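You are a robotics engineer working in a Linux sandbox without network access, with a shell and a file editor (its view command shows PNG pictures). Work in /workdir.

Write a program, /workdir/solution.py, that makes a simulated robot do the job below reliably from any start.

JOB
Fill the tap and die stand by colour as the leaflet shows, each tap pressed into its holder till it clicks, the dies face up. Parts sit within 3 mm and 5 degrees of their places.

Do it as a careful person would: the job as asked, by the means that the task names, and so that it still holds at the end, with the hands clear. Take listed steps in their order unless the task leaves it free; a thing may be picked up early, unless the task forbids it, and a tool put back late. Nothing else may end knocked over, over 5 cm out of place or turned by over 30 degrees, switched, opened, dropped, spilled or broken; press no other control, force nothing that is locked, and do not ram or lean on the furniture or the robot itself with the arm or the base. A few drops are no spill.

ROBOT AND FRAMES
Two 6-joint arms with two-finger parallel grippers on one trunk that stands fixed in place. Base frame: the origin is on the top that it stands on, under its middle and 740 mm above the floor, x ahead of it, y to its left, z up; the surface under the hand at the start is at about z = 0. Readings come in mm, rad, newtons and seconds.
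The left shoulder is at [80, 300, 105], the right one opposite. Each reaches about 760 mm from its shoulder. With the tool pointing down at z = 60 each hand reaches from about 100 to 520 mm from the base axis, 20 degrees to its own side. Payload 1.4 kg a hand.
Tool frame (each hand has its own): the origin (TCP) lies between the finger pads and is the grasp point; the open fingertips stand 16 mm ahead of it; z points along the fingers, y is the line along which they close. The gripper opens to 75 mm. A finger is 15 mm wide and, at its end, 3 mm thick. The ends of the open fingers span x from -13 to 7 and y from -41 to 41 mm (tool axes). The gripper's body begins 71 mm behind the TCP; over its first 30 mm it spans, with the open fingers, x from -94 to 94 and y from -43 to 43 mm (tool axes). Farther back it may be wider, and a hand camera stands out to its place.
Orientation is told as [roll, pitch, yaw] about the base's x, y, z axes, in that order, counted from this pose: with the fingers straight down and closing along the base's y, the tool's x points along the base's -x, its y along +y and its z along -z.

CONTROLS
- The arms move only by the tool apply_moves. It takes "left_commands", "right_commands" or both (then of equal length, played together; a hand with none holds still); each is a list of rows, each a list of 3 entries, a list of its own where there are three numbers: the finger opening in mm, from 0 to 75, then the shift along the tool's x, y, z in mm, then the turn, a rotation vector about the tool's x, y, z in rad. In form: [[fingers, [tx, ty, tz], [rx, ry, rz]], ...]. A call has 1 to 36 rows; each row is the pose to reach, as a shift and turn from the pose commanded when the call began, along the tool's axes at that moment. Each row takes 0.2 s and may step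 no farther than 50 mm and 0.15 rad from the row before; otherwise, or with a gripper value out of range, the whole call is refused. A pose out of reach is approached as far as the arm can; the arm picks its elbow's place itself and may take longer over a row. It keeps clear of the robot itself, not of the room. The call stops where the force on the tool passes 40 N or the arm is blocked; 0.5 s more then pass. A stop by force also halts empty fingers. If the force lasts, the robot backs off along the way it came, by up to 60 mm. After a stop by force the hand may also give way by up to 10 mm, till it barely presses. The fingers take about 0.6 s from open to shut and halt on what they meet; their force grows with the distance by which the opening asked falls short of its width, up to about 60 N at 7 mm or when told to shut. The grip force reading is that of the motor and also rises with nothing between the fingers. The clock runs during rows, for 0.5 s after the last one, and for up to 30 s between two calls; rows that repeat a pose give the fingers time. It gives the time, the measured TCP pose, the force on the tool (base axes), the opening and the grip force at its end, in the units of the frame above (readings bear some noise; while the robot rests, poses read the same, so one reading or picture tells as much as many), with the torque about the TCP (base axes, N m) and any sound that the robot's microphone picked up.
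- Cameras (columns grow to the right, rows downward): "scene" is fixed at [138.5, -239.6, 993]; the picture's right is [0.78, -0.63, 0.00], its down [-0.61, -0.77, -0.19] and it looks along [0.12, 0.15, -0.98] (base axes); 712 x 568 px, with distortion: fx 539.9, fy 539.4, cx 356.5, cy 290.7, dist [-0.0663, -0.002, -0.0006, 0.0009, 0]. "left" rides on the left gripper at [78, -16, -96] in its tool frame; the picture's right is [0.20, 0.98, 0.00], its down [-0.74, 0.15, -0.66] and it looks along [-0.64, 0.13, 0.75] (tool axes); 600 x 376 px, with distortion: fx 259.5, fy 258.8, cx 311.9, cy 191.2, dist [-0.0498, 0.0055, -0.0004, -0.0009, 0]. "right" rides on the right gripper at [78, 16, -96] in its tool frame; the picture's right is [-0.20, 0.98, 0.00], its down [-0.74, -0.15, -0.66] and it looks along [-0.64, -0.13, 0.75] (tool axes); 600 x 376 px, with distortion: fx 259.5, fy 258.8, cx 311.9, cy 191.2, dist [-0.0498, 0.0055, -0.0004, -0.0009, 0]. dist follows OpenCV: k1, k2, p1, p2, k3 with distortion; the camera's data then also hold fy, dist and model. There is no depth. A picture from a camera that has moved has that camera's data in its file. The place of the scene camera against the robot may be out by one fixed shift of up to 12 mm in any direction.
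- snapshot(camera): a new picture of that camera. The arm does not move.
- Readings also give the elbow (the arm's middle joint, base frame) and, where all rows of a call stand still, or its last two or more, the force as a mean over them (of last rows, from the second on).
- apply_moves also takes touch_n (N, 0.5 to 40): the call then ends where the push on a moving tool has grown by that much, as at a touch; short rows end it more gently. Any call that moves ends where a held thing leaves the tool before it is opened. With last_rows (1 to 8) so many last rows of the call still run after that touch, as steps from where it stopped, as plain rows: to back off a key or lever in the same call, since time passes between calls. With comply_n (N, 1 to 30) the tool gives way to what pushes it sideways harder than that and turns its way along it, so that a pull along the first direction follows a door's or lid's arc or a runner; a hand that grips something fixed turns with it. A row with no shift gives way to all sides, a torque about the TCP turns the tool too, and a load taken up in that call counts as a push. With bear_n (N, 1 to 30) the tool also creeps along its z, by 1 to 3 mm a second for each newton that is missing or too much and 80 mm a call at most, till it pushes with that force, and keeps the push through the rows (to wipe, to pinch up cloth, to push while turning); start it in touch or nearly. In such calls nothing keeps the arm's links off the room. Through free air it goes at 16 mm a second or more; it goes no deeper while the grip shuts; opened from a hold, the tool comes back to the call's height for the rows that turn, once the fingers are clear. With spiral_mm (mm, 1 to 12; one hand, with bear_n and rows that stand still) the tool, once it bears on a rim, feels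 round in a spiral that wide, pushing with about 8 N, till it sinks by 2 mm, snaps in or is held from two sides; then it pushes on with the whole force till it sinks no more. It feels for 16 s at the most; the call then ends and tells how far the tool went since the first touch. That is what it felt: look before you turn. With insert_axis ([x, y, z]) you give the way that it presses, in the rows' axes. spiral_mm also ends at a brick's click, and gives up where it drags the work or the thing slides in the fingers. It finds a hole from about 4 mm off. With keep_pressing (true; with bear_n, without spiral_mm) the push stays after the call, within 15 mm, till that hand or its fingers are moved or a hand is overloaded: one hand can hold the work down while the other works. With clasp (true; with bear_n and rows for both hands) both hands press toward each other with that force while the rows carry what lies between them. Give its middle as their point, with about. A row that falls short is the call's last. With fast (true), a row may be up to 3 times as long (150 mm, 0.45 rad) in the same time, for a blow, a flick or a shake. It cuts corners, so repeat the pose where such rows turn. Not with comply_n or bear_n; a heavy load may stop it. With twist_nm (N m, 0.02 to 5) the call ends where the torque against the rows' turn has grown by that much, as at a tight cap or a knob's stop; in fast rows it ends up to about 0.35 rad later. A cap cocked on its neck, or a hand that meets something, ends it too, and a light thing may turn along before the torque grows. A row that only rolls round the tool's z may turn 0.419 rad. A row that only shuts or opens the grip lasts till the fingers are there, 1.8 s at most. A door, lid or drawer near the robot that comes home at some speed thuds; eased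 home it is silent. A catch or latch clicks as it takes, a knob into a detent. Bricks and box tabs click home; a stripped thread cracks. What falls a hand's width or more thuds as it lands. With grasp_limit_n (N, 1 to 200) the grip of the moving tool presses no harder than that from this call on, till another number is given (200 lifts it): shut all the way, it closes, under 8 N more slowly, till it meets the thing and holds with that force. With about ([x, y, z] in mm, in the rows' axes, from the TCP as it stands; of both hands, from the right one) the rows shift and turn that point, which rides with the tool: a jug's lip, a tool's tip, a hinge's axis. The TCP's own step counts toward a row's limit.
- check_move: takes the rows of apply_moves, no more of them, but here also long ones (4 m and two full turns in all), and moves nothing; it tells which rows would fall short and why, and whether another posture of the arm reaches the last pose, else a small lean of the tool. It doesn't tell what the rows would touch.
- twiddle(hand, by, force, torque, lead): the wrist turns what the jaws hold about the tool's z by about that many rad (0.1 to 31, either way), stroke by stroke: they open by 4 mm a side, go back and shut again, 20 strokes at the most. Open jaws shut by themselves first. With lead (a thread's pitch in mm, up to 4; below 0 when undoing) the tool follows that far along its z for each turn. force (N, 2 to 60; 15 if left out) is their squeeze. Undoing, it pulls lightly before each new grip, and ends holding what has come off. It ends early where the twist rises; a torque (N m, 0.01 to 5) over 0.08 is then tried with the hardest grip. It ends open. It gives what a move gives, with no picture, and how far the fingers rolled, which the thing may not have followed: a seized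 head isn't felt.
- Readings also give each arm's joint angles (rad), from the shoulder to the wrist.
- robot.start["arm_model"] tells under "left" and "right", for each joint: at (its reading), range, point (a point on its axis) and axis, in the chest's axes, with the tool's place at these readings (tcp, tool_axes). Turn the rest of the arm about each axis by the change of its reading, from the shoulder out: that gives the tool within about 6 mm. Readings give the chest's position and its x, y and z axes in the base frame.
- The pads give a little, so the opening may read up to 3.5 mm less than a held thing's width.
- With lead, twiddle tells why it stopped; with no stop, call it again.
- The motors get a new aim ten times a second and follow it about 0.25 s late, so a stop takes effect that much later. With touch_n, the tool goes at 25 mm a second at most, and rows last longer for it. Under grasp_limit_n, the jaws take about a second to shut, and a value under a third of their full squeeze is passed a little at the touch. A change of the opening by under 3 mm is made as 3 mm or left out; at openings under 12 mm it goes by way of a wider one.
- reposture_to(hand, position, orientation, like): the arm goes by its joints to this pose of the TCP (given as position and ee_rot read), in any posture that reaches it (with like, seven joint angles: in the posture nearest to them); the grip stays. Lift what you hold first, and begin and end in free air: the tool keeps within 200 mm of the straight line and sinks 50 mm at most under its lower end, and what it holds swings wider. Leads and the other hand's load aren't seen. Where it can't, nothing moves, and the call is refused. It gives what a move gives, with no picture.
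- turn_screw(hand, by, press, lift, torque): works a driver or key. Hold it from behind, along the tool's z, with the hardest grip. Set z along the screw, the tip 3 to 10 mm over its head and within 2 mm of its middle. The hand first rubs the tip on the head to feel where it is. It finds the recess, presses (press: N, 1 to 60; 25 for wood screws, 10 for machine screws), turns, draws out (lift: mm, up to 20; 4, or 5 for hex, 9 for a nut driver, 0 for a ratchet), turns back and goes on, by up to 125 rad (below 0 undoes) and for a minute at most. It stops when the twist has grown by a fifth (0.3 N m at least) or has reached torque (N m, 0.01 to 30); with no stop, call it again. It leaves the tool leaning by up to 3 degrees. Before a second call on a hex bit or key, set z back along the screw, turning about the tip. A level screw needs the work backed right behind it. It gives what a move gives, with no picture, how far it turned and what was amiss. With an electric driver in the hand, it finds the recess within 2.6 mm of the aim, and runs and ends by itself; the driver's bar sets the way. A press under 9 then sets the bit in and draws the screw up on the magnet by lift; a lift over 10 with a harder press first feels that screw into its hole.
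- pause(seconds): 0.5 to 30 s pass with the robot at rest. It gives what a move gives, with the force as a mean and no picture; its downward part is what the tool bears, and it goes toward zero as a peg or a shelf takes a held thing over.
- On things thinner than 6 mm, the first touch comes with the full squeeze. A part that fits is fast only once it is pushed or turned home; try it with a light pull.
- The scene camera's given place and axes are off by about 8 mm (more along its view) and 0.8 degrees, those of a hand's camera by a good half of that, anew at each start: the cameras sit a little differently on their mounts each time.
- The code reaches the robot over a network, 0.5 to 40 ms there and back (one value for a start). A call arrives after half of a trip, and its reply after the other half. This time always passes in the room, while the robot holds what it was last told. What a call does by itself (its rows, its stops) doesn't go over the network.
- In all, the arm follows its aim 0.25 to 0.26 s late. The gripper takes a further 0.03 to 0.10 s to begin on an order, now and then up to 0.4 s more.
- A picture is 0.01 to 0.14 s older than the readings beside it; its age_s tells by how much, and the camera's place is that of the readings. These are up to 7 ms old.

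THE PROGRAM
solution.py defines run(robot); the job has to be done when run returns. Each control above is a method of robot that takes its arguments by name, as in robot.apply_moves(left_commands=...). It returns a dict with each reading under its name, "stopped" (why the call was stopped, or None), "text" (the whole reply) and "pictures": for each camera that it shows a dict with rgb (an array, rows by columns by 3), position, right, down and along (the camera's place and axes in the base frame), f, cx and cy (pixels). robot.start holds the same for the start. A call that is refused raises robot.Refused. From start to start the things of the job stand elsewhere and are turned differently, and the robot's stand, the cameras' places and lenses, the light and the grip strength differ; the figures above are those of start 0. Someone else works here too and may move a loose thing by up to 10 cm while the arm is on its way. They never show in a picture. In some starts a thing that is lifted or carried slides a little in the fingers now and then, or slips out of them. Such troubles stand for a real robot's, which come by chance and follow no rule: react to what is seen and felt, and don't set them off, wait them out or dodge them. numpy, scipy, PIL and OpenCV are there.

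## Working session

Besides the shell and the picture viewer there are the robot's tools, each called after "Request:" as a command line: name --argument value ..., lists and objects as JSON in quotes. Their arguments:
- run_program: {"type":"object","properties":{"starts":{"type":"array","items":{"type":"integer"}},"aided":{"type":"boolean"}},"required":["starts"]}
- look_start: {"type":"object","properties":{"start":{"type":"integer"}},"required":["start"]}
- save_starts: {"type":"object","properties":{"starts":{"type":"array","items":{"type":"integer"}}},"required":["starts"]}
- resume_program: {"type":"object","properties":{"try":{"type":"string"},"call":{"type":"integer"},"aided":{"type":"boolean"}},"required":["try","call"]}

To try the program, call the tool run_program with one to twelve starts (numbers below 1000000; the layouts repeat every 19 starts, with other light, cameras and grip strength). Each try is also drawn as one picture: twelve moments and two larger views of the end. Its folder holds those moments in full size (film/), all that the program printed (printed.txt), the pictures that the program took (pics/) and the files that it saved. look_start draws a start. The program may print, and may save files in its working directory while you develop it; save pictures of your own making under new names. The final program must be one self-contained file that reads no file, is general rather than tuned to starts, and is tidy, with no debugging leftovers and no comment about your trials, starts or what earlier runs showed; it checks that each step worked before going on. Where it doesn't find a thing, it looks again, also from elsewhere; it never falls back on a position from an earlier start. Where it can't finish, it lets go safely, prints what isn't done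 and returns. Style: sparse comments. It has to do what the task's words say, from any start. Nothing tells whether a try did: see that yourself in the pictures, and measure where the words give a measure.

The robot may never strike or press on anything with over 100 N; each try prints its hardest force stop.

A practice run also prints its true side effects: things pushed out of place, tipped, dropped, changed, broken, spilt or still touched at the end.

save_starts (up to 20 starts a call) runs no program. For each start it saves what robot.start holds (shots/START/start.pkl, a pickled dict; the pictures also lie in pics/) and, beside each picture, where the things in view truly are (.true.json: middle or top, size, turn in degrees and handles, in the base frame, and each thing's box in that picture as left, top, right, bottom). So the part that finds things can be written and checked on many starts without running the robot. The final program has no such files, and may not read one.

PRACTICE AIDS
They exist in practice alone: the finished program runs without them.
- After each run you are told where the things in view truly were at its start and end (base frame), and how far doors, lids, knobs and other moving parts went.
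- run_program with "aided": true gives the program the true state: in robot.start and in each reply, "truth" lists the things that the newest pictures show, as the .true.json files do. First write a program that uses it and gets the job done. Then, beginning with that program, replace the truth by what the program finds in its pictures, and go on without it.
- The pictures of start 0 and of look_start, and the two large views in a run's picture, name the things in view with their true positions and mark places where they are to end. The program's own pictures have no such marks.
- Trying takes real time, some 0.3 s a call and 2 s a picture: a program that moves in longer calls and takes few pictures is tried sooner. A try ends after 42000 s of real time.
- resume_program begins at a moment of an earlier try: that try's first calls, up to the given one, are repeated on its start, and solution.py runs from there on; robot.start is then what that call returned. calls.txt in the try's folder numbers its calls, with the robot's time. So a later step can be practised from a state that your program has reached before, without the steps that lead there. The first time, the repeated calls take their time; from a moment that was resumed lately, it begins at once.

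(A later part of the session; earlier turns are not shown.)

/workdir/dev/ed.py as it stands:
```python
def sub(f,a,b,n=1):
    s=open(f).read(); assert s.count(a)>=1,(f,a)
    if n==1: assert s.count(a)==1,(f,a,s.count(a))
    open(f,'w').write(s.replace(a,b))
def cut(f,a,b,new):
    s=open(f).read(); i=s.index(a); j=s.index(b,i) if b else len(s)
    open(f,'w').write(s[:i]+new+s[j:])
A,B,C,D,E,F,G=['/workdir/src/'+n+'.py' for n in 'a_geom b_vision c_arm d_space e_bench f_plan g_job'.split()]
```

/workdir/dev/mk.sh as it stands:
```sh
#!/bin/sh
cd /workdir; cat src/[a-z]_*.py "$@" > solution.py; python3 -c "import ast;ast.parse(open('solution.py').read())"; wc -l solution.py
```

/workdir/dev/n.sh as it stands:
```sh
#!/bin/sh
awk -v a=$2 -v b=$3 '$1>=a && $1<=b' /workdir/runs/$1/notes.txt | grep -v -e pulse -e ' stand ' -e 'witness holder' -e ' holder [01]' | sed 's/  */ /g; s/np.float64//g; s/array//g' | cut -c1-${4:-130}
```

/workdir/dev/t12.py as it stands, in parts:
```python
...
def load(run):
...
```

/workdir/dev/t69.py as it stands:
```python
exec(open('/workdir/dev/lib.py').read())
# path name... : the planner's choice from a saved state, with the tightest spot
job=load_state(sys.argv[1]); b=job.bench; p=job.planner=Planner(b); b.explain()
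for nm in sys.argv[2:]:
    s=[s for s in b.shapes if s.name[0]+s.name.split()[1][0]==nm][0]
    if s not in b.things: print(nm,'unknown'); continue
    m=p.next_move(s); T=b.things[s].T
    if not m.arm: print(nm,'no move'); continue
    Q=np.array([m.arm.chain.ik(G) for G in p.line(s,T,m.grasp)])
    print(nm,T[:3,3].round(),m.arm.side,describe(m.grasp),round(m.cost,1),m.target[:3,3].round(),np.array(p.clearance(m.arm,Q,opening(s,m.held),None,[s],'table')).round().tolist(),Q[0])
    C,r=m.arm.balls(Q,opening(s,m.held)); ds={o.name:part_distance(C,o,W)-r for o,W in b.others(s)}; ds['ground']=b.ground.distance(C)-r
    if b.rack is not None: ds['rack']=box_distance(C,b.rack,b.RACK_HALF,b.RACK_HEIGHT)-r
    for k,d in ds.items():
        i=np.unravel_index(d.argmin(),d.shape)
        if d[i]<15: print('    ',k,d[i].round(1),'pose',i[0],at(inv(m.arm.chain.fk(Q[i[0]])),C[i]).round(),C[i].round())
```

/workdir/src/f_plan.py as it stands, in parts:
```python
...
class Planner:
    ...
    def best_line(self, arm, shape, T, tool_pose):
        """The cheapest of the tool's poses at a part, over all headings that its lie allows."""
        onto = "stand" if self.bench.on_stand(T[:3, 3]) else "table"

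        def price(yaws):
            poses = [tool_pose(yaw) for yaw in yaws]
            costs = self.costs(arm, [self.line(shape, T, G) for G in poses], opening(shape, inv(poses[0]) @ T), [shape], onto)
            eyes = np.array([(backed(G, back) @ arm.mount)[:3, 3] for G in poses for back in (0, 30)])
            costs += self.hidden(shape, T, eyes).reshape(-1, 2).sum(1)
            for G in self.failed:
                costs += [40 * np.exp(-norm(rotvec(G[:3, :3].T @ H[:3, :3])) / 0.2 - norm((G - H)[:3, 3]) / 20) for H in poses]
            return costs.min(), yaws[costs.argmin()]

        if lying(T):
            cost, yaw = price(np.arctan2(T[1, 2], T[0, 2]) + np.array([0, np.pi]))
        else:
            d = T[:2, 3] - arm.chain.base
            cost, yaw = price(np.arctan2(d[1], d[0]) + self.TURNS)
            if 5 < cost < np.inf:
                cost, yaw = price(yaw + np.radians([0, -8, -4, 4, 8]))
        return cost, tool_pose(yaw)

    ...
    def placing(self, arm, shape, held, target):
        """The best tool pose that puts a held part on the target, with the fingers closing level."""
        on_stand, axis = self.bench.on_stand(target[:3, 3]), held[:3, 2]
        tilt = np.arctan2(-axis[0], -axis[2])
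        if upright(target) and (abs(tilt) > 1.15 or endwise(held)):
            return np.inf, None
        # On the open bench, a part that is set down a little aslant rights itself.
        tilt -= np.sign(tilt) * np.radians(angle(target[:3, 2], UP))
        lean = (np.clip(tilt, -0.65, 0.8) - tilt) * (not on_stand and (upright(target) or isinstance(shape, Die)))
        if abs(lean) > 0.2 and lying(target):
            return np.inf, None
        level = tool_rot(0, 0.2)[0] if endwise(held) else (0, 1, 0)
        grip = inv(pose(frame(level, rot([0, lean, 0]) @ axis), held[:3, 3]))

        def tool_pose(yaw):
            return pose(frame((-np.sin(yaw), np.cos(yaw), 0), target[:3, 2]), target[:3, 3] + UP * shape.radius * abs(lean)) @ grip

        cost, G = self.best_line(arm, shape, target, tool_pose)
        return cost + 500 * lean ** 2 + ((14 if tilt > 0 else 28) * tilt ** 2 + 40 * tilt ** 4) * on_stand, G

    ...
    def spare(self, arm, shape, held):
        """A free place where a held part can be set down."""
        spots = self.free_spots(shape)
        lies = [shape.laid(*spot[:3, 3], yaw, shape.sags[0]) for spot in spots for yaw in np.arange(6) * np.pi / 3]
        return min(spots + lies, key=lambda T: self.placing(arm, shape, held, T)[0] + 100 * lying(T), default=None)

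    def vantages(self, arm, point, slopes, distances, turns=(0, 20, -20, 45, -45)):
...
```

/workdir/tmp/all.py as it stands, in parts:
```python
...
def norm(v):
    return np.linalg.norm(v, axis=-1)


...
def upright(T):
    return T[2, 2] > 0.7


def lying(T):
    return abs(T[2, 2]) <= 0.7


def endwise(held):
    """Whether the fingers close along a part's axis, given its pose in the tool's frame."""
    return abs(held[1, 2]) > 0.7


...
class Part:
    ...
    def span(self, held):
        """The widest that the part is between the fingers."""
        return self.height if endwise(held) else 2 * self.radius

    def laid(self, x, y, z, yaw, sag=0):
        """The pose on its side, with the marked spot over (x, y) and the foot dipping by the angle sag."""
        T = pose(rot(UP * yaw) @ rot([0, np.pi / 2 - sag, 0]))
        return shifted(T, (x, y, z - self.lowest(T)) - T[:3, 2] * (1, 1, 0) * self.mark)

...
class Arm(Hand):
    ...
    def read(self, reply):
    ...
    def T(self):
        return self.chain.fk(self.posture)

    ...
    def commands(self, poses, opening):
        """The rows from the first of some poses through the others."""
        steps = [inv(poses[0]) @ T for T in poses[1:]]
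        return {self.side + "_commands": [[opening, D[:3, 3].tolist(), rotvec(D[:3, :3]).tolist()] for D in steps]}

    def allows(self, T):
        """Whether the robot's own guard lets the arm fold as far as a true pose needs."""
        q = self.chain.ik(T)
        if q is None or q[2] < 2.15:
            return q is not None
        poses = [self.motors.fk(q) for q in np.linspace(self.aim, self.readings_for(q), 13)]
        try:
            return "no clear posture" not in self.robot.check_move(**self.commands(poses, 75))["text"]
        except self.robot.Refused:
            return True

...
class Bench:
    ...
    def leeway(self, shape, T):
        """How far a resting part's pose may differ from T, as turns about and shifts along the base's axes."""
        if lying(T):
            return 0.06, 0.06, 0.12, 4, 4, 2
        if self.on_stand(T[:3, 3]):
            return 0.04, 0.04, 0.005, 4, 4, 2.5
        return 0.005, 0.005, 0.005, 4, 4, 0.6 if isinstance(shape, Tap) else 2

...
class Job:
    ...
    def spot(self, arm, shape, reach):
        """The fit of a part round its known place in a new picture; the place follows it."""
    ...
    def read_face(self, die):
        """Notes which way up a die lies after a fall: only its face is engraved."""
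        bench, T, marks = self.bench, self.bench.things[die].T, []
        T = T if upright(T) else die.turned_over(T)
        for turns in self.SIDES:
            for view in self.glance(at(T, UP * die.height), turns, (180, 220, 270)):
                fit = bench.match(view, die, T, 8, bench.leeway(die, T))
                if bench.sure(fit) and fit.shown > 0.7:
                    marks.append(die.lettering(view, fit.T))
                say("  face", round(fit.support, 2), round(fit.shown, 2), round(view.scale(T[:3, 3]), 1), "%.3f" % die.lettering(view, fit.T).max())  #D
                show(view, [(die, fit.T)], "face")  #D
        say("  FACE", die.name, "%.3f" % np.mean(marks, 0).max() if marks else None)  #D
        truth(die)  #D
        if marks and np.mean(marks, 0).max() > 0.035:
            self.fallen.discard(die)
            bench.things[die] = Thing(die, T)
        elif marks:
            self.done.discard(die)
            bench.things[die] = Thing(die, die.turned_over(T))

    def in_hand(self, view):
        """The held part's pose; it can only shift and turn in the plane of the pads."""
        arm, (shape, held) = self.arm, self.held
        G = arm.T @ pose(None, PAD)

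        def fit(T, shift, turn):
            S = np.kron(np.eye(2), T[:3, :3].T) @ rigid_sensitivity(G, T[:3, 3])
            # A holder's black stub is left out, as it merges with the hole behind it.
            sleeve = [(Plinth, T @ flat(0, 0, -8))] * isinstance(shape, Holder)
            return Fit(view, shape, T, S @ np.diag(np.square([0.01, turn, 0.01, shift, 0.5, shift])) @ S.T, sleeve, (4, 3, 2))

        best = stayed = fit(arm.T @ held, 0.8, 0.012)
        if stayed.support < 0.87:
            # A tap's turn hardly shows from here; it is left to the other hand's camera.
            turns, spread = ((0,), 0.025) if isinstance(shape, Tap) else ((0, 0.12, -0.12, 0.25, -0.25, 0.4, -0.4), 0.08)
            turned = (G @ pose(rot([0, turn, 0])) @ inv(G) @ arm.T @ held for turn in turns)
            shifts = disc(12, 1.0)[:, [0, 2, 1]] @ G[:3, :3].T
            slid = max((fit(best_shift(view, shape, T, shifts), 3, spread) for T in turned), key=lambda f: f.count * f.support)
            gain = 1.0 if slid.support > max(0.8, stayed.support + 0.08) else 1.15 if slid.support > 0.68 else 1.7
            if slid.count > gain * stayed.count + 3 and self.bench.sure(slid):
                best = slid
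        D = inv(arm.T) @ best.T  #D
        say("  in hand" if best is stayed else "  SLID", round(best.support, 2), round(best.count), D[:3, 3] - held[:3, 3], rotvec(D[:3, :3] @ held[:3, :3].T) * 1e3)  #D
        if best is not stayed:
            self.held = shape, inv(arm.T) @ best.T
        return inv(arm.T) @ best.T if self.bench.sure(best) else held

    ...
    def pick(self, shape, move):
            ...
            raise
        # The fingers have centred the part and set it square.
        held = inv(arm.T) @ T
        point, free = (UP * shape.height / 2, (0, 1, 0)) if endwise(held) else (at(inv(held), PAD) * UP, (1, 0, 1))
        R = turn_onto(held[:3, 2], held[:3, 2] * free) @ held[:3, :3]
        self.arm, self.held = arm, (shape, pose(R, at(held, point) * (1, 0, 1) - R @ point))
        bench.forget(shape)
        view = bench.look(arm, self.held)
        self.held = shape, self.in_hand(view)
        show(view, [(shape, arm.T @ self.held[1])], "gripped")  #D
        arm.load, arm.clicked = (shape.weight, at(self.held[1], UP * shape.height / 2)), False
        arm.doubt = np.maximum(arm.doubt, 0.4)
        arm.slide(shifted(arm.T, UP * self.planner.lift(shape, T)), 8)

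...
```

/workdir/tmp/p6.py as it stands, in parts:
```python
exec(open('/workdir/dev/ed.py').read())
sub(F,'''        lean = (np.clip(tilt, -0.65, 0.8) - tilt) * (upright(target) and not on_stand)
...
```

```bash
cd /workdir && for r in 404 405 407 401; do echo == $r; grep -E "\(yaw|FACE|SNAG|found|REMARK|TRUE" runs/031_start$r/notes.txt | sed 's/  */ /g; s/banded //' | cut -c1-110 | awk '{if($2=="TRUE"){printf " ->t%s", $(NF-2); next} printf "\n%s", $0}'; echo; done
```

```text
== 404

 49 FACE red die 0.200 ->t0
 51 red die left (yaw -14 tilt 20) 6.2 [ 339.1 -123.6 22. ] ->t0
 85 FACE red die 0.350 ->t0
 92 FACE green die 0.297 ->t0
 92 green die left (yaw 0 tilt 10) 9.1 [135. -60. 0.]
 116 FACE green die 0.553 ->t0
 116 green die right (yaw 72 tilt 0) 2.7 [ 337.2 -190.3 22. ] ->t0
 147 FACE green die 0.366 ->t0
 147 yellow die right (yaw 164 tilt -42) 69.3 [167.8 -19.8 15. ]
 163 SNAG no clear way ->t1
 175 yellow die left (yaw -60 tilt 44) 36.1 [135. -75. 0.]
 203 FACE yellow die 0.008 ->t180
 205 yellow die left (yaw 16 tilt -37) 76.2 [207.2 -25.2 15. ]
 217 SNAG no way to set the part down ->t97
 218 SNAG no way to set the part down ->t97
 219 SNAG no way to set the part down ->t96
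 220 SNAG no way to set the part down ->t96
 221 SNAG no way to set the part down ->t96
 235 found [209.1 -24. 15. ] 90 ->t90
 235 yellow die left (yaw -59 tilt 10) 44.2 [150. 20.5 15. ]
 254 yellow die left (yaw -90 tilt 10) 45.3 [117.2 64.8 15. ]
 272 yellow die left (yaw -59 tilt 0) 46.3 [199.8 -42.2 15. ]
 290 yellow die left (yaw -150 tilt 0) 48.6 [167.8 4.8 15. ]
 308 blue die left (yaw -2 tilt -37) 53.7 [ 180. -109. 27.5]
 327 blue die right (yaw 89 tilt 48) 20.8 [135. -90. 0.]
 352 FACE blue die 0.005
 353 blue die right (yaw -12 tilt -37) 53.5 [180. 109. 27.5]
 372 blue die left (yaw -90 tilt 48) 18.6 [135. 90. 0.]
 375 SNAG the part is not where it was ->t90
 377 blue die left (yaw 91 tilt -42) 22.3 [210. -75. 0.]
 405 FACE blue die 0.530 ->t0
 405 blue die right (yaw 68 tilt 0) 2.4 [ 335.5 -261.8 22. ] ->t0
 433 FACE blue die 0.361 ->t0
== 405

 49 FACE yellow die 0.090 ->t0
 49 yellow die right (yaw 141 tilt -30) 28.4 [135. -60. 0.]
 85 FACE yellow die 0.260 ->t0
 85 yellow die right (yaw 73 tilt 0) 3.2 [ 348.1 -304.6 22. ] ->t0
 111 FACE yellow die 0.141 ->t0
 117 FACE green die 0.308 ->t0
 117 green die right (yaw 96 tilt 0) 4.5 [ 347.2 -435.8 22. ] ->t0
 150 FACE green die 0.263 ->t0
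 150 blue die right (yaw 108 tilt -37) 42.5 [240. 19. 27.5]
 169 blue die left (yaw -90 tilt 48) 17.0 [120. -15. 0.]
 172 SNAG the part is not where it was ->t90
 174 blue die left (yaw -87 tilt 48) 17.6 [120. -75. 0.]
 184 SNAG the grasp missed ->t90
 186 blue die left (yaw -71 tilt 48) 28.4 [120. -15. 0.]
 196 SNAG the grasp missed ->t90
 196 blue die right (yaw 108 tilt 0) 31.1 [245.5 -54.5 27.5]
 199 SNAG the part is not where it was ->t90
 208 found [251.8 31.3 27.5] 90 ->t90
 208 blue die left (yaw -90 tilt 10) 32.2 [245.5 -54.5 27.5]
 227 blue die left (yaw -60 tilt 48) 16.3 [120. -15. 0.]
 258 FACE blue die 0.024 ->t180
 258 blue die left (yaw 14 tilt -37) 54.7 [210. -49. 27.5]
 278 blue die right (yaw 89 tilt 48) 17.2 [120. 15. 0.]
 281 SNAG the part is not where it was ->t90
 283 blue die right (yaw 91 tilt 48) 27.0 [120. 15. 0.]
 307 FACE blue die 0.347 ->t0
 307 blue die right (yaw 68 tilt 0) 4.0 [ 345.9 -507.5 22. ] ->t0
 341 FACE blue die 0.329 ->t0
 343 red die right (yaw 164 tilt -37) 56.9 [225. -67. 19.]
 353 SNAG no way to set the part down ->t0
 354 SNAG no way to set the part down ->t0
 355 SNAG no way to set the part down ->t0
 356 SNAG no way to set the part down ->t0
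 357 SNAG no way to set the part down ->t0
 370 found [ 324.9 -106.4 7. ] 0 ->t0
 376 FACE red die 0.323 ->t0
 376 red die right (yaw -11 tilt 0) 4.9 [ 348.1 -368.5 22. ] ->t0
 411 FACE red die 0.334 ->t0
== 407

 49 FACE yellow die 0.095 ->t0
 49 yellow die left (yaw 32 tilt 10) 4.1 [291.8 -44.8 22. ] ->t0
 89 FACE yellow die 0.108 ->t0
 96 FACE green die 0.274 ->t0
 96 green die left (yaw 3 tilt 32) 8.8 [120. -60. 0.]
 124 FACE green die 0.281 ->t0
 124 green die right (yaw 76 tilt 0) 2.4 [ 293.4 -176.2 22. ]
 126 SNAG the part is not where it was ->t0
 131 found [ 57.4 -88.7 9. ] 0 ->t0
 132 green die right (yaw 14 tilt -10) 8.1 [ 293.6 -176.1 22. ] ->t0
 167 FACE green die 0.287 ->t0
 169 blue die left (yaw 166 tilt -42) 71.9 [99.5 69.5 27.5]
 191 blue die left (yaw -59 tilt 0) 49.5 [131. 135. 27.5]
 213 blue die left (yaw 0 tilt 20) 61.5 [110.5 129.5 27.5]
 216 SNAG the part is not where it was ->t90
 218 blue die left (yaw 0 tilt 20) 61.6 [110.5 129.5 27.5]
 237 blue die left (yaw 29 tilt -37) 42.1 [ 105. -120. 0.]
 262 FACE blue die 0.012
 263 blue die left (yaw -119 tilt 32) 91.5 [405. 165. 22.]
 289 FACE blue die 0.006 ->t180
 289 blue die left (yaw 78 tilt -37) 81.8 [99.5 69.5 27.5]
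 291 SNAG the part is not where it was ->t180
 299 found [404.5 165. 11. ] 0 ->t180
 305 FACE blue die 0.009 ->t180
 305 blue die left (yaw -9 tilt 10) 93.5 [105. 120. 22.]
 328 FACE blue die 0.013 ->t180
 330 blue die left (yaw 47 tilt -37) 84.8 [99.5 69.5 27.5]
 350 blue die right (yaw 120 tilt 48) 43.8 [ 120. -120. 0.]
 353 SNAG the part is not where it was ->t90
 353 blue die left (yaw -60 tilt -20) 75.0 [ 80.5 -80.5 27.5]
 359 REMARK None ["left hand out of reach, approached as far as the arm can: row 1 (row 1: the arm would meet 
 362 SNAG the arm was stopped ->t90
 362 blue die left (yaw -60 tilt -20) 115.1 [ 80.5 -80.5 27.5]
 369 REMARK None ["left hand out of reach, approached as far as the arm can: row 2 (row 2: the arm would meet 
 372 SNAG the arm was stopped ->t90
 372 blue die left (yaw -60 tilt -20) 155.1 [ 80.5 -80.5 27.5]
 390 red die right (yaw 167 tilt -10) 116.9 [105. 15. 14.]
 420 FACE red die 0.160 ->t0
 420 red die right (yaw -37 tilt 0) 10.0 [ 292.7 -109.3 22. ] ->t0
 451 FACE red die 0.156 ->t0
== 401

 49 FACE blue die 0.266 ->t0
 49 blue die right (yaw -26 tilt 0) 4.5 [ 352.5 -306.7 22. ] ->t0
 77 FACE blue die 0.312 ->t0
 84 FACE green die 0.256 ->t0
 84 green die left (yaw -50 tilt 32) 10.4 [180. -75. 0.]
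 110 FACE green die 0.334 ->t0
 110 green die right (yaw 61 tilt 0) 2.7 [ 354.2 -233.8 22. ] ->t0
 140 FACE green die 0.282 ->t0
 140 yellow die left (yaw 75 tilt -37) 59.8 [210. -24.5 15. ]
 152 SNAG no way to set the part down ->t2
 153 SNAG no way to set the part down ->t3
 154 SNAG no way to set the part down ->t3
 155 SNAG no way to set the part down ->t3
 156 SNAG no way to set the part down ->t4
 169 found [461.7 77.5 5.5] 0 ->t0
 175 FACE yellow die 0.107 ->t0
 175 yellow die left (yaw -16 tilt 20) 6.1 [ 356.1 -102. 22. ] ->t0
 213 FACE yellow die 0.198 ->t0
 213 red die left (yaw -147 tilt -37) 50.4 [195. 52. 19.]
 233 red die right (yaw 89 tilt 48) 23.5 [135. -90. 0.]
 236 SNAG the part is not where it was ->t90
 238 red die right (yaw 92 tilt 48) 29.9 [135. -90. 0.]
 262 FACE red die 0.007 ->t180
 263 red die right (yaw -11 tilt -37) 50.7 [225. -7. 19.]
 272 SNAG no way to set the part down ->t180
 273 SNAG no way to set the part down ->t180
 274 SNAG no way to set the part down ->t180
 275 SNAG no way to set the part down ->t180
 276 SNAG no way to set the part down ->t180
 289 found [121.9 -93.5 7. ] 0 ->t180
 295 FACE red die 0.006 ->t180
 295 red die left (yaw 30 tilt -37) 53.1 [225. -8. 19.]
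 316 red die right (yaw 89 tilt 48) 25.2 [165. 0. 0.]
 319 SNAG the part is not where it was ->t90
 321 red die right (yaw 93 tilt 48) 30.9 [165. 0. 0.]
 345 FACE red die 0.177 ->t0
 345 red die right (yaw 71 tilt 0) 3.3 [ 354.7 -166.9 22. ] ->t0
 374 FACE red die 0.175 ->t0
```

```bash
cd /workdir && export OMP_NUM_THREADS=1 OPENBLAS_NUM_THREADS=1 && sh dev/n.sh 031_start405 169 200 100; sh dev/n.sh 031_start404 205 218 100;  sh dev/n.sh 031_start401 140 152 100; python3 - <<'E'
import pickle
for r,a,b in (('404',234,308),('407',168,240)):
    log=pickle.load(open('/workdir/runs/031_start%s/log.pkl'%r,'rb'))
    for i in range(a,b):
        if log[i][0]=='check_move': print(r,i,log[i][2]['text'][:150].replace('\n',' '))
E
cat dev/pics.py; python3 dev/pics.py 0.6 5 031_start405:171:10
```

```text
 169 blue die left (yaw -90 tilt 48) 17.0 [120. -15. 0.]
 172 spot 0.77 37 [ 7.9 -7.5 -0.2]
 172 SNAG the part is not where it was
 172 TRUE blue banded die [243.0, 31.0, 28.0] tilt 90 [-10.0, 65.0]
 174 blue die left (yaw -87 tilt 48) 17.6 [120. -75. 0.]
 176 spot 0.85 41 [-0.4 -0.7 0.9]
 178 spot 0.67 32 [5. 5.4 1.7]
 178 at grasp [ 1.1 -4.4 -8.1]
 180 spot 0.49 24 [-5.5 1. 0.4]
 180 at grasp [ 0.5 -0.2 0.6]
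 181 gap 57.6 52.3
 184 SNAG the grasp missed
 184 TRUE blue banded die [249.0, 31.0, 28.0] tilt 90 [-7.0, 62.0]
 186 blue die left (yaw -71 tilt 48) 28.4 [120. -15. 0.]
 188 spot 0.86 41 [ 3.7 -3.3 -1.7]
 190 spot 0.45 22 [5.6 1.2 1. ]
 190 at grasp [ 2.4 -11.4 -7.9]
 192 spot 0.45 22 [-4.3 5.4 0.7]
 192 at grasp [-1.2 -0.7 0.1]
 193 gap 57.0 51.9
 196 SNAG the grasp missed
 196 TRUE blue banded die [245.0, 32.0, 28.0] tilt 90 [-9.0, 64.0]
 196 blue die right (yaw 108 tilt 0) 31.1 [245.5 -54.5 27.5]
 199 spot 0.4 27 [-2.4 5.5 -2.2]
 199 SNAG the part is not where it was
 199 TRUE blue banded die [245.0, 32.0, 28.0] tilt 90 [-9.0, 64.0]
 205 yellow die left (yaw 16 tilt -37) 76.2 [207.2 -25.2 15. ]
 208 spot 1.0 48 [-4.1 0. -6.5]
 210 spot 0.96 44 [-2.4 -0.1 -4. ]
 210 at grasp [ -7. -2.7 -10.3]
 212 spot 0.91 43 [-2.4 0. -3.7]
 212 at grasp [-0.3 0.5 0.8]
 213 gap 28.7 59.8
 214 in hand 0.96 27 [ 0.5 0.7 -0.4] [-1. 0.2 -0.8]
 217 SLID 0.97 29 [ 0.9 -0.3 -3. ] [ 1. 153.7 0.8]
 217 SNAG no way to set the part down
 217 TRUE yellow banded die [213.0, -23.0, 32.0] tilt 97 [17.0, 48.0]
 218 SNAG no way to set the part down
 218 TRUE yellow banded die [213.0, -23.0, 59.0] tilt 97 [43.0, 74.0]
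 140 face 1.0 1.0 1.4 0.308
 140 FACE green die 0.282
 140 TRUE green banded die [347.0, -232.0, 31.0] tilt 0 [22.0, 40.0]
 140 yellow die left (yaw 75 tilt -37) 59.8 [210. -24.5 15. ]
 143 spot 0.99 47 [ 0.3 -2.3 -3.9]
 145 spot 0.92 43 [-1.1 -0.7 -3.6]
 145 at grasp [ -4.5 -6.5 -13.7]
 149 spot 0.85 40 [-0.9 0.9 -2.7]
 149 at grasp [-0.2 0.6 -0.8]
 150 gap 28.7 50.3
 151 SLID 1.0 30 [ 0.9 0.6 -2.6] [ -3.5 227.6 -1.3]
 152 SNAG no way to set the part down
 152 TRUE yellow banded die [458.0, 80.0, 11.0] tilt 2 [5.0, 17.0]
404 254 right hand would fall short: row 9, 10, 11, 12 (row 9: the arm would meet the other arm; short by 7.0 mm and 0.035 rad; no clear posture reaches the l
404 272 right hand would fall short: row 11, 12 (row 11: the arm would meet the other arm; short by 47.0 mm and 0.192 rad; no clear posture reaches the last p
404 290 right hand would fall short: row 7, 8, 9, 10, 11, 12 (row 7: the arm would meet the other arm; short by 33.0 mm and 0.07 rad; no clear posture reaches
407 168 left hand would fall short: row 10, 11, 12 (row 10: the arm would meet the robot's body; short by 15.0 mm and 0.157 rad; another posture of the arm re
407 169 left hand would fall short: row 10, 11, 12 (row 10: the arm would meet the robot's body; short by 27.0 mm and 0.314 rad; another posture of the arm re
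407 210 left hand would fall short: row 12 (row 12: the arm would meet the robot's body; short by 4.0 mm and 0.122 rad; no clear posture reaches the last pose
407 211 left hand would fall short: row 12 (row 12: the arm would meet the robot's body; short by 3.0 mm and 0.07 rad; no clear posture reaches the last pose 
407 212 left hand would fall short: row 6, 7, 8, 9, 10, 11, 12 (row 6: the arm would meet the robot's body; short by 5.0 mm and 0.175 rad; another posture of 
407 213 left hand would fall short: row 12 (row 12: joint 6 at its end (1 is at the shoulder); short by 6.0 mm and 2.566 rad; another posture of the arm reach
407 217 every row is in reach
407 218 every row is in reach
407 236 left hand would fall short: row 6, 7, 8, 9, 10, 11, 12 (row 6: the arm would meet the robot's body; short by 4.0 mm and 0.209 rad; another posture of 
407 237 left hand would fall short: row 12 (row 12: joint 6 at its end (1 is at the shoulder); short by 6.0 mm and 2.758 rad; another posture of the arm reach
exec(open('/workdir/dev/lib.py').read())
# scale cols run:from:count ...  first hand pictures from a call on
ims=[]; sc=float(sys.argv[1])
for a in sys.argv[3:]:
    run,n,c=a.split(':'); log=pickle.load(open(glob.glob(f'/workdir/runs/{run}/log.pkl')[0],'rb')); n=int(n); c=int(c)
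    while c and n<len(log):
        if log[n][0]=='snapshot' and log[n][1]['camera']!='scene':
            k,p=list(log[n][2]['pictures'].items())[0]; c-=1
            im=np.ascontiguousarray(np.array(p['rgb'])[::-1,::-1]); cv2.putText(im,'%s %d %s'%(run[-3:],n,k),(5,20),0,0.7,(255,255,0),2); ims.append(cv2.resize(im,None,fx=sc,fy=sc,interpolation=cv2.INTER_AREA))
        n+=1
save('a.png',grid(ims,int(sys.argv[2])))
```

View /workdir/tmp/a.png

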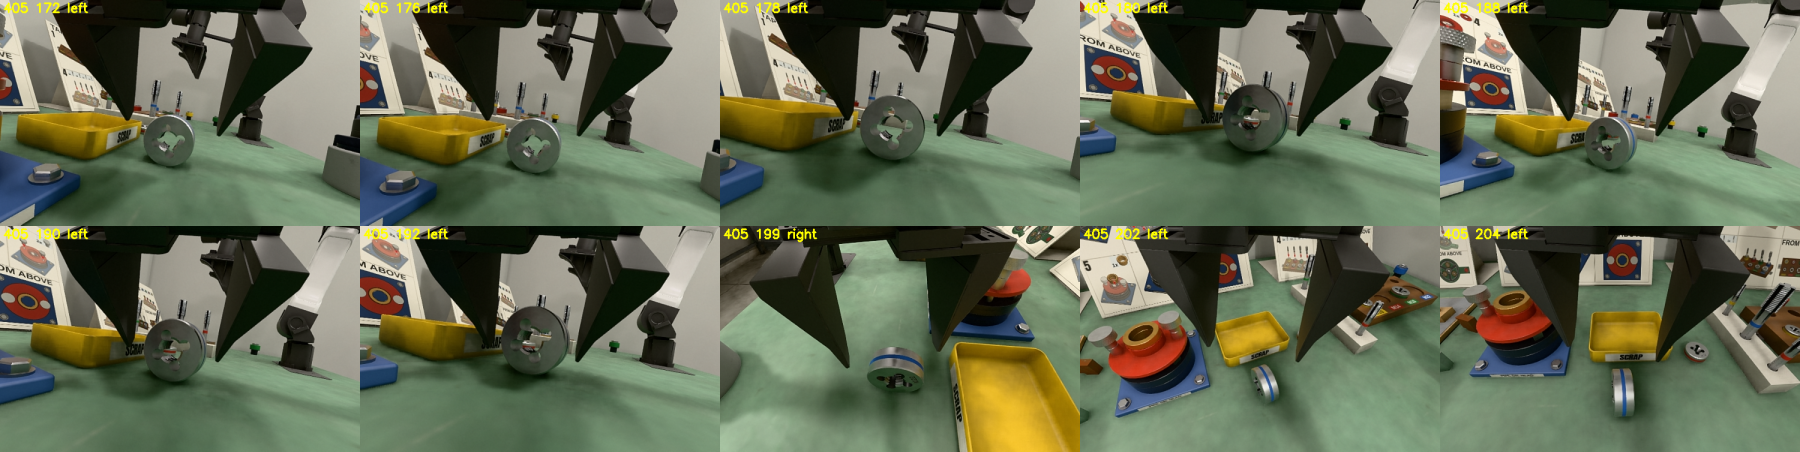

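```bash
cd /workdir && for f in runs/02[0-8]_*/notes.txt runs/03*/notes.txt; do awk -v f=${f:5:12} '/\(yaw/{cur=$2" "$3" "$7 $8} /  gap /{g=1; next} g&&/SLID/{print f, cur, $0} {if(!/pulse/)g=0}' $f; done | sed 's/  */ /g' | cut -c1-120 | grep -v " tap " | head -40; cat runs/02[0-8]_*/notes.txt | grep -c "  gap "
```

```text
025_start297 yellow holder tilt48) 157 SLID 0.98 39 [-1. 0.1 1.2] [-11.2 -15.4 11.4]
030_start405 yellow holder tilt44) 610 SLID 0.76 37 [ 4.4 0.2 -3.7] [ -5.8 123.4 6.4]
030_start406 yellow holder tilt0) 354 SLID 0.86 19 [ 0.9 0.1 -0.9] [ 0.2 -3.7 0.1]
030_start406 red holder tilt-42) 513 SLID 0.89 39 [ 0.5 0.3 -0.2] [-3. 21.7 2.9]
031_start401 yellow die tilt-37) 151 SLID 1.0 30 [ 0.9 0.6 -2.6] [ -3.5 227.6 -1.3]
031_start401 red die tilt-37) 271 SLID 0.91 28 [ 0.2 -0.7 -0.6] [ -1.3 107.5 -0.6]
031_start404 yellow die tilt0) 298 SLID 0.95 41 [ 2.9 -0.3 -1.7] [-0.3 80.5 -2.3]
031_start405 blue die tilt48) 242 SLID 0.92 34 [-10.4 0.3 10. ] [ 0. 55.9 -0.4]
031_start405 red die tilt-37) 352 SLID 0.77 25 [-0.8 -0.6 -0.6] [ -0.2 173.2 0.3]
300
```

```bash
cd /workdir && cat > tmp/p7.py <<'E'
exec(open('/workdir/dev/ed.py').read())
sub(C,'''            return "no clear posture" not in self.robot.check_move(**self.commands(poses, 75))["text"]
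''','''            text = self.robot.check_move(**self.commands(poses, 75))["text"]
            return "no clear posture" not in text or "the other arm" in text
''')
sub(F,'''        if abs(lean) > 0.2 and lying(target):
            return np.inf, None
''','''        lean = lean if upright(target) else np.clip(lean, -0.15, 0.15)
''')
sub(F,'''        lies = [shape.laid(*spot[:3, 3], yaw, shape.sags[0]) for spot in spots for yaw in np.arange(6) * np.pi / 3]
        return min(spots + lies, key=lambda T: self.placing(arm, shape, held, T)[0] + 100 * lying(T), default=None)
''','''        lies = [shape.laid(*spot[:3, 3], yaw, sag) for spot in spots for yaw in np.arange(6) * np.pi / 3 for sag in shape.sags]
        return min(spots + lies, key=lambda T: self.placing(arm, shape, held, T)[0] - 100 * T[2, 2], default=None)
''')
sub(E,"            return 0.06, 0.06, 0.12, 4, 4, 2\n","            return (0.02, 0.02, 0.05, 4, 4, 2) if isinstance(shape, Die) else (0.06, 0.06, 0.12, 4, 4, 2)\n")
sub(G,"np.mean(marks, 0).max() > 0.035","np.mean(marks, 0).max() > 0.045")
sub(G,"    def in_hand(self, view):","    def in_hand(self, view, level=False):")
sub(G,"((0,), 0.025) if isinstance(shape, Tap) else","((0,), 0.025) if level or isinstance(shape, Tap) else")
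sub(G,"        self.held = shape, self.in_hand(view)\n","        self.held = shape, self.in_hand(view, abs(T[2, 2]) > 0.99)\n")
E
python3 tmp/p7.py; sh dev/n.sh 030_start404 650 720 100 | grep -v "at grasp"; sh dev/n.sh 030_start406 272 300 100
```

```text
 650 locate [(0.04, ([ 467., -427., 24.]), 122), (0.01, ([336., 368., 68.]), 90), (0.0, ([564., 459.
 653 locate [(0.02, ([ 467., -427., 24.]), 121), (-0.04, ([ 729., -266., 55.]), 90), (-0.05, ([735.,
 656 locate [(0.14, ([ 471., -433., 19.]), 90), (-0.04, ([ 729., -266., 55.]), 90), (-0.05, ([735., 
 657 locate [(0.3, ([ 471., -433., 19.]), 90), (-0.08, ([369., -33., 19.]), 72), (-0.09, ([ 737., -3
 659 locate [(0.16, ([ 471., -433., 19.]), 90), (-0.04, ([ 729., -266., 55.]), 90), (-0.05, ([735., 
 661 locate [(0.16, ([ 471., -433., 19.]), 90), (-0.04, ([ 729., -266., 55.]), 90), (-0.05, ([735., 
 662 locate [(0.16, ([ 471., -433., 19.]), 90), (-0.04, ([ 732., -269., 57.]), 88), (-0.05, ([737., 
 662 blue holder right (yaw -107 tilt 0) 33.0 [109. -45. 18.9]
 665 spot 0.82 67 [-0.5 -1.6 0.9]
 667 spot 0.84 66 [-1.4 -1.2 -0.1]
 669 spot 0.82 72 [-0.9 -1. 0. ]
 670 gap 50.0 59.9
 673 SNAG the grasp missed
 673 TRUE blue tap holder [417.0, -323.0, 18.0] tilt 72 [-12.0, 49.0]
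 673 blue holder right (yaw -107 tilt 20) 42.8 [109. -45. 18.9]
 675 spot 0.7 56 [-1.2 0.5 0.7]
 677 spot 0.67 56 [-0.3 -1.2 -0.2]
 679 spot 0.58 49 [-0.4 -0.7 -0.3]
 680 gap 50.0 60.4
 683 SNAG the grasp missed
 683 TRUE blue tap holder [417.0, -323.0, 18.0] tilt 72 [-12.0, 49.0]
 683 blue holder right (yaw 72 tilt 0) 57.1 [150. 60. 18.9]
 686 spot 0.84 67 [-0.5 0.9 -0.4]
 688 spot 0.88 68 [-0.7 0.6 -0.7]
 690 spot 0.77 60 [-1.2 -0.3 -0.6]
 691 gap 50.0 60.1
 694 SNAG the grasp missed
 694 TRUE blue tap holder [417.0, -323.0, 18.0] tilt 72 [-12.0, 49.0]
 694 blue holder right (yaw -107 tilt 10) 64.0 [109. -45. 18.9]
 697 spot 0.86 69 [-0.8 -1.1 -0. ]
 699 spot 0.79 68 [-0.5 -0.9 -0.3]
 701 spot 0.8 68 [-0.6 -1.6 -0. ]
 702 gap 50.0 59.7
 705 SNAG the grasp missed
 705 TRUE blue tap holder [417.0, -323.0, 18.0] tilt 72 [-12.0, 49.0]
 705 blue holder right (yaw -107 tilt 27) 73.0 [109. -45. 18.9]
 707 spot 0.52 44 [0.1 1.4 1.1]
 709 spot 0.48 41 [-0.1 0.4 0.4]
 712 spot 0.6 51 [-1.4 -0.8 0.2]
 713 gap 49.1 60.0
 716 SNAG the grasp missed
 716 TRUE blue tap holder [421.0, -324.0, 19.0] tilt 71 [-12.0, 50.0]
 716 blue holder right (yaw 72 tilt -10) 81.8 [236. -15. 18.9]
 719 spot 0.89 70 [ 3.4 -0.1 0.1]
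 272 locate [(1.27, ([ 289., -111., 41.]), 41), (-0.25, ([240., -76., 78.]), 126)]
 272 found [ 288.6 -111.3 40.5] 41
 272 TRUE red tap holder [298.0, -111.0, 40.0] tilt 41 [5.0, 75.0]
 272 red holder left (yaw -47 tilt 40) 5.9 [ 297.3 -115.5 6. ]
 275 spot 0.93 78 [-2.7 -0.7 0.1]
 277 spot 0.72 60 [0.2 0.9 0.1]
 277 at grasp [ 8.9 -7.1 -9.2]
 279 spot 0.85 68 [0.1 0.9 0.3]
 279 at grasp [-0.8 -0.1 0.6]
 280 gap 40.3 49.8
 283 SNAG the grasp missed
 283 TRUE red tap holder [298.0, -111.0, 40.0] tilt 41 [5.0, 75.0]
 288 green holder right (yaw 31 tilt 0) 2.9 [ 296.6 -182.4 6. ]
 291 spot 0.72 65 [-0. -0.8 0.5]
 293 spot 0.78 73 [ 0.3 -0.2 -0.6]
 293 at grasp [ 1.7 -0.4 -13.1]
 295 spot 0.69 62 [ 0.4 0.1 -0.1]
 295 at grasp [-0.4 0.1 1.1]
 296 gap 37.2 50.3
 297 in hand 0.79 40 [-0.1 0.3 0.2] [-5. -3.3 -0. ]
 300 in hand 0.85 44 [-0.3 -0.3 0.1] [ 7.3 -4.1 0.1]
 300 ERR [11. 1.1 -1. ] rim [ 294.9 -183. 25.7]
 300 miss [2. 2.9 0. ] -8.77 tilt 0.5
```

```bash
cd /workdir && export OMP_NUM_THREADS=1 OPENBLAS_NUM_THREADS=1 && cat > tmp/p8.py <<'E'
exec(open('/workdir/dev/ed.py').read())
sub(B,"        return self.height if endwise(held) else 2 * self.radius\n","        return self.height + 16 * norm(held[::2, 2]) if endwise(held) else 2 * self.radius\n")
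sub(F,'''        if lying(T):
            cost, yaw = price(''','''        if abs(T[2, 2]) < 0.9:
            cost, yaw = price(''')
E
python3 tmp/p8.py; ls runs/030_start406/state* | sed 's/.*state_//' | sort -n | tr '\n' ' '; python3 dev/t69.py runs/030_start406/state_88.pkl yd rd; python3 dev/pics.py 1 3 030_start406:58:2 030_start406:82:2 030_start406:925:2
```

```text
42.pkl 64.pkl 88.pkl 136.pkl 138.pkl 209.pkl 247.pkl 286.pkl 313.pkl 343.pkl 434.pkl 562.pkl 587.pkl 620.pkl 646.pkl 679.pkl 772.pkl 981.pkl yd no move
rd no move
```

View /workdir/tmp/a.png

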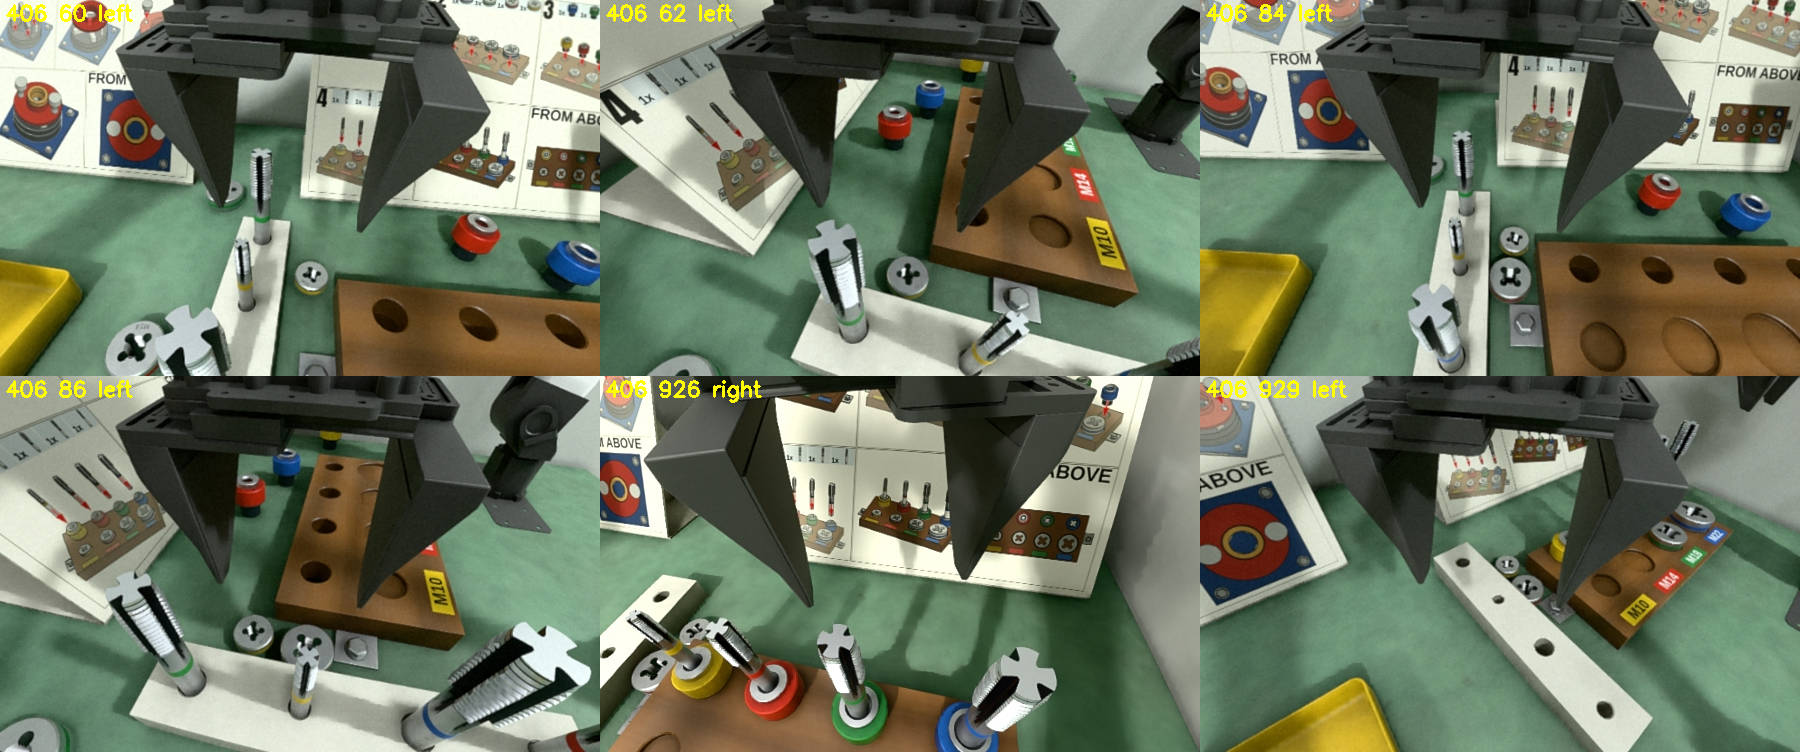

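```bash
cd /workdir && echo '
SEED = 1; KINDS = dict(die=2, holder=2, tap=1)' > tmp/cfg.py && sh dev/mk.sh dev/rec.py dev/e16.py tmp/cfg.py && cat dev/drops.py
```

```text
2376 solution.py
import glob,re,sys
for f in sorted(glob.glob('/workdir/runs/%s*/notes.txt'%sys.argv[1])):
    L=open(f).read().split('\n'); print('==',f.split('/')[-2]); cur=None; ev={}; lasttrue={}
    for l in L:
        m=re.match(r'\s*(\d+) (\w+) (die|holder|tap) (left|right) \(yaw (\S+) tilt (\S+)\) (\S+) \[(.*)\]',l)
        if m: cur=m[2]+' '+m[3]; ev.setdefault(cur,[]).append('%s:%s%s/%s c%s>%s'%(m[1],m[4][0],m[5],m[6],m[7],','.join(str(round(float(x))) for x in m[8].split())))
        m=re.match(r'\s*(\d+) DROP',l)
        if m: ev[cur].append('DROP@'+m[1])
        if 'left the tool' in l: ev[cur].append('SLIP')
        m=re.match(r'\s*(\d+) SNAG (.*)',l)
        if m and cur and not ev[cur][-1].startswith(('DROP','SLIP')): ev[cur].append('!'+m[2].replace('the ','')[:22])
        m=re.match(r'\s*(\d+)\s+found \[(.*)\] (\d+)',l)
        if m: pend='F%s(%s t%s)'%(m[1],','.join(str(round(float(x))) for x in m[2].split()),m[3]); fl=m[1]; ev.setdefault('?',[]).append(pend)
        m=re.match(r'\s*(\d+)\s+TRUE (\w+) (?:banded |tap |ringed )(\w+) \[(.*)\] tilt (\d+)',l)
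        if m:
            k=m[2]+' '+m[3]; t='T(%s t%s)'%(m[4].replace('.0','').replace(' ',''),m[5])
            if ev.get('?'): ev.setdefault(k,[]).append(ev['?'].pop())
            if lasttrue.get(k)!=t: ev.setdefault(k,[]).append(t); lasttrue[k]=t
    for k,e in ev.items():
        if any(x.startswith(('DROP','SLIP')) for x in e) or k=='?' and e: print(' ',k+':',' '.join(e)[:int(sys.argv[2]) if len(sys.argv)>2 else 600])
```

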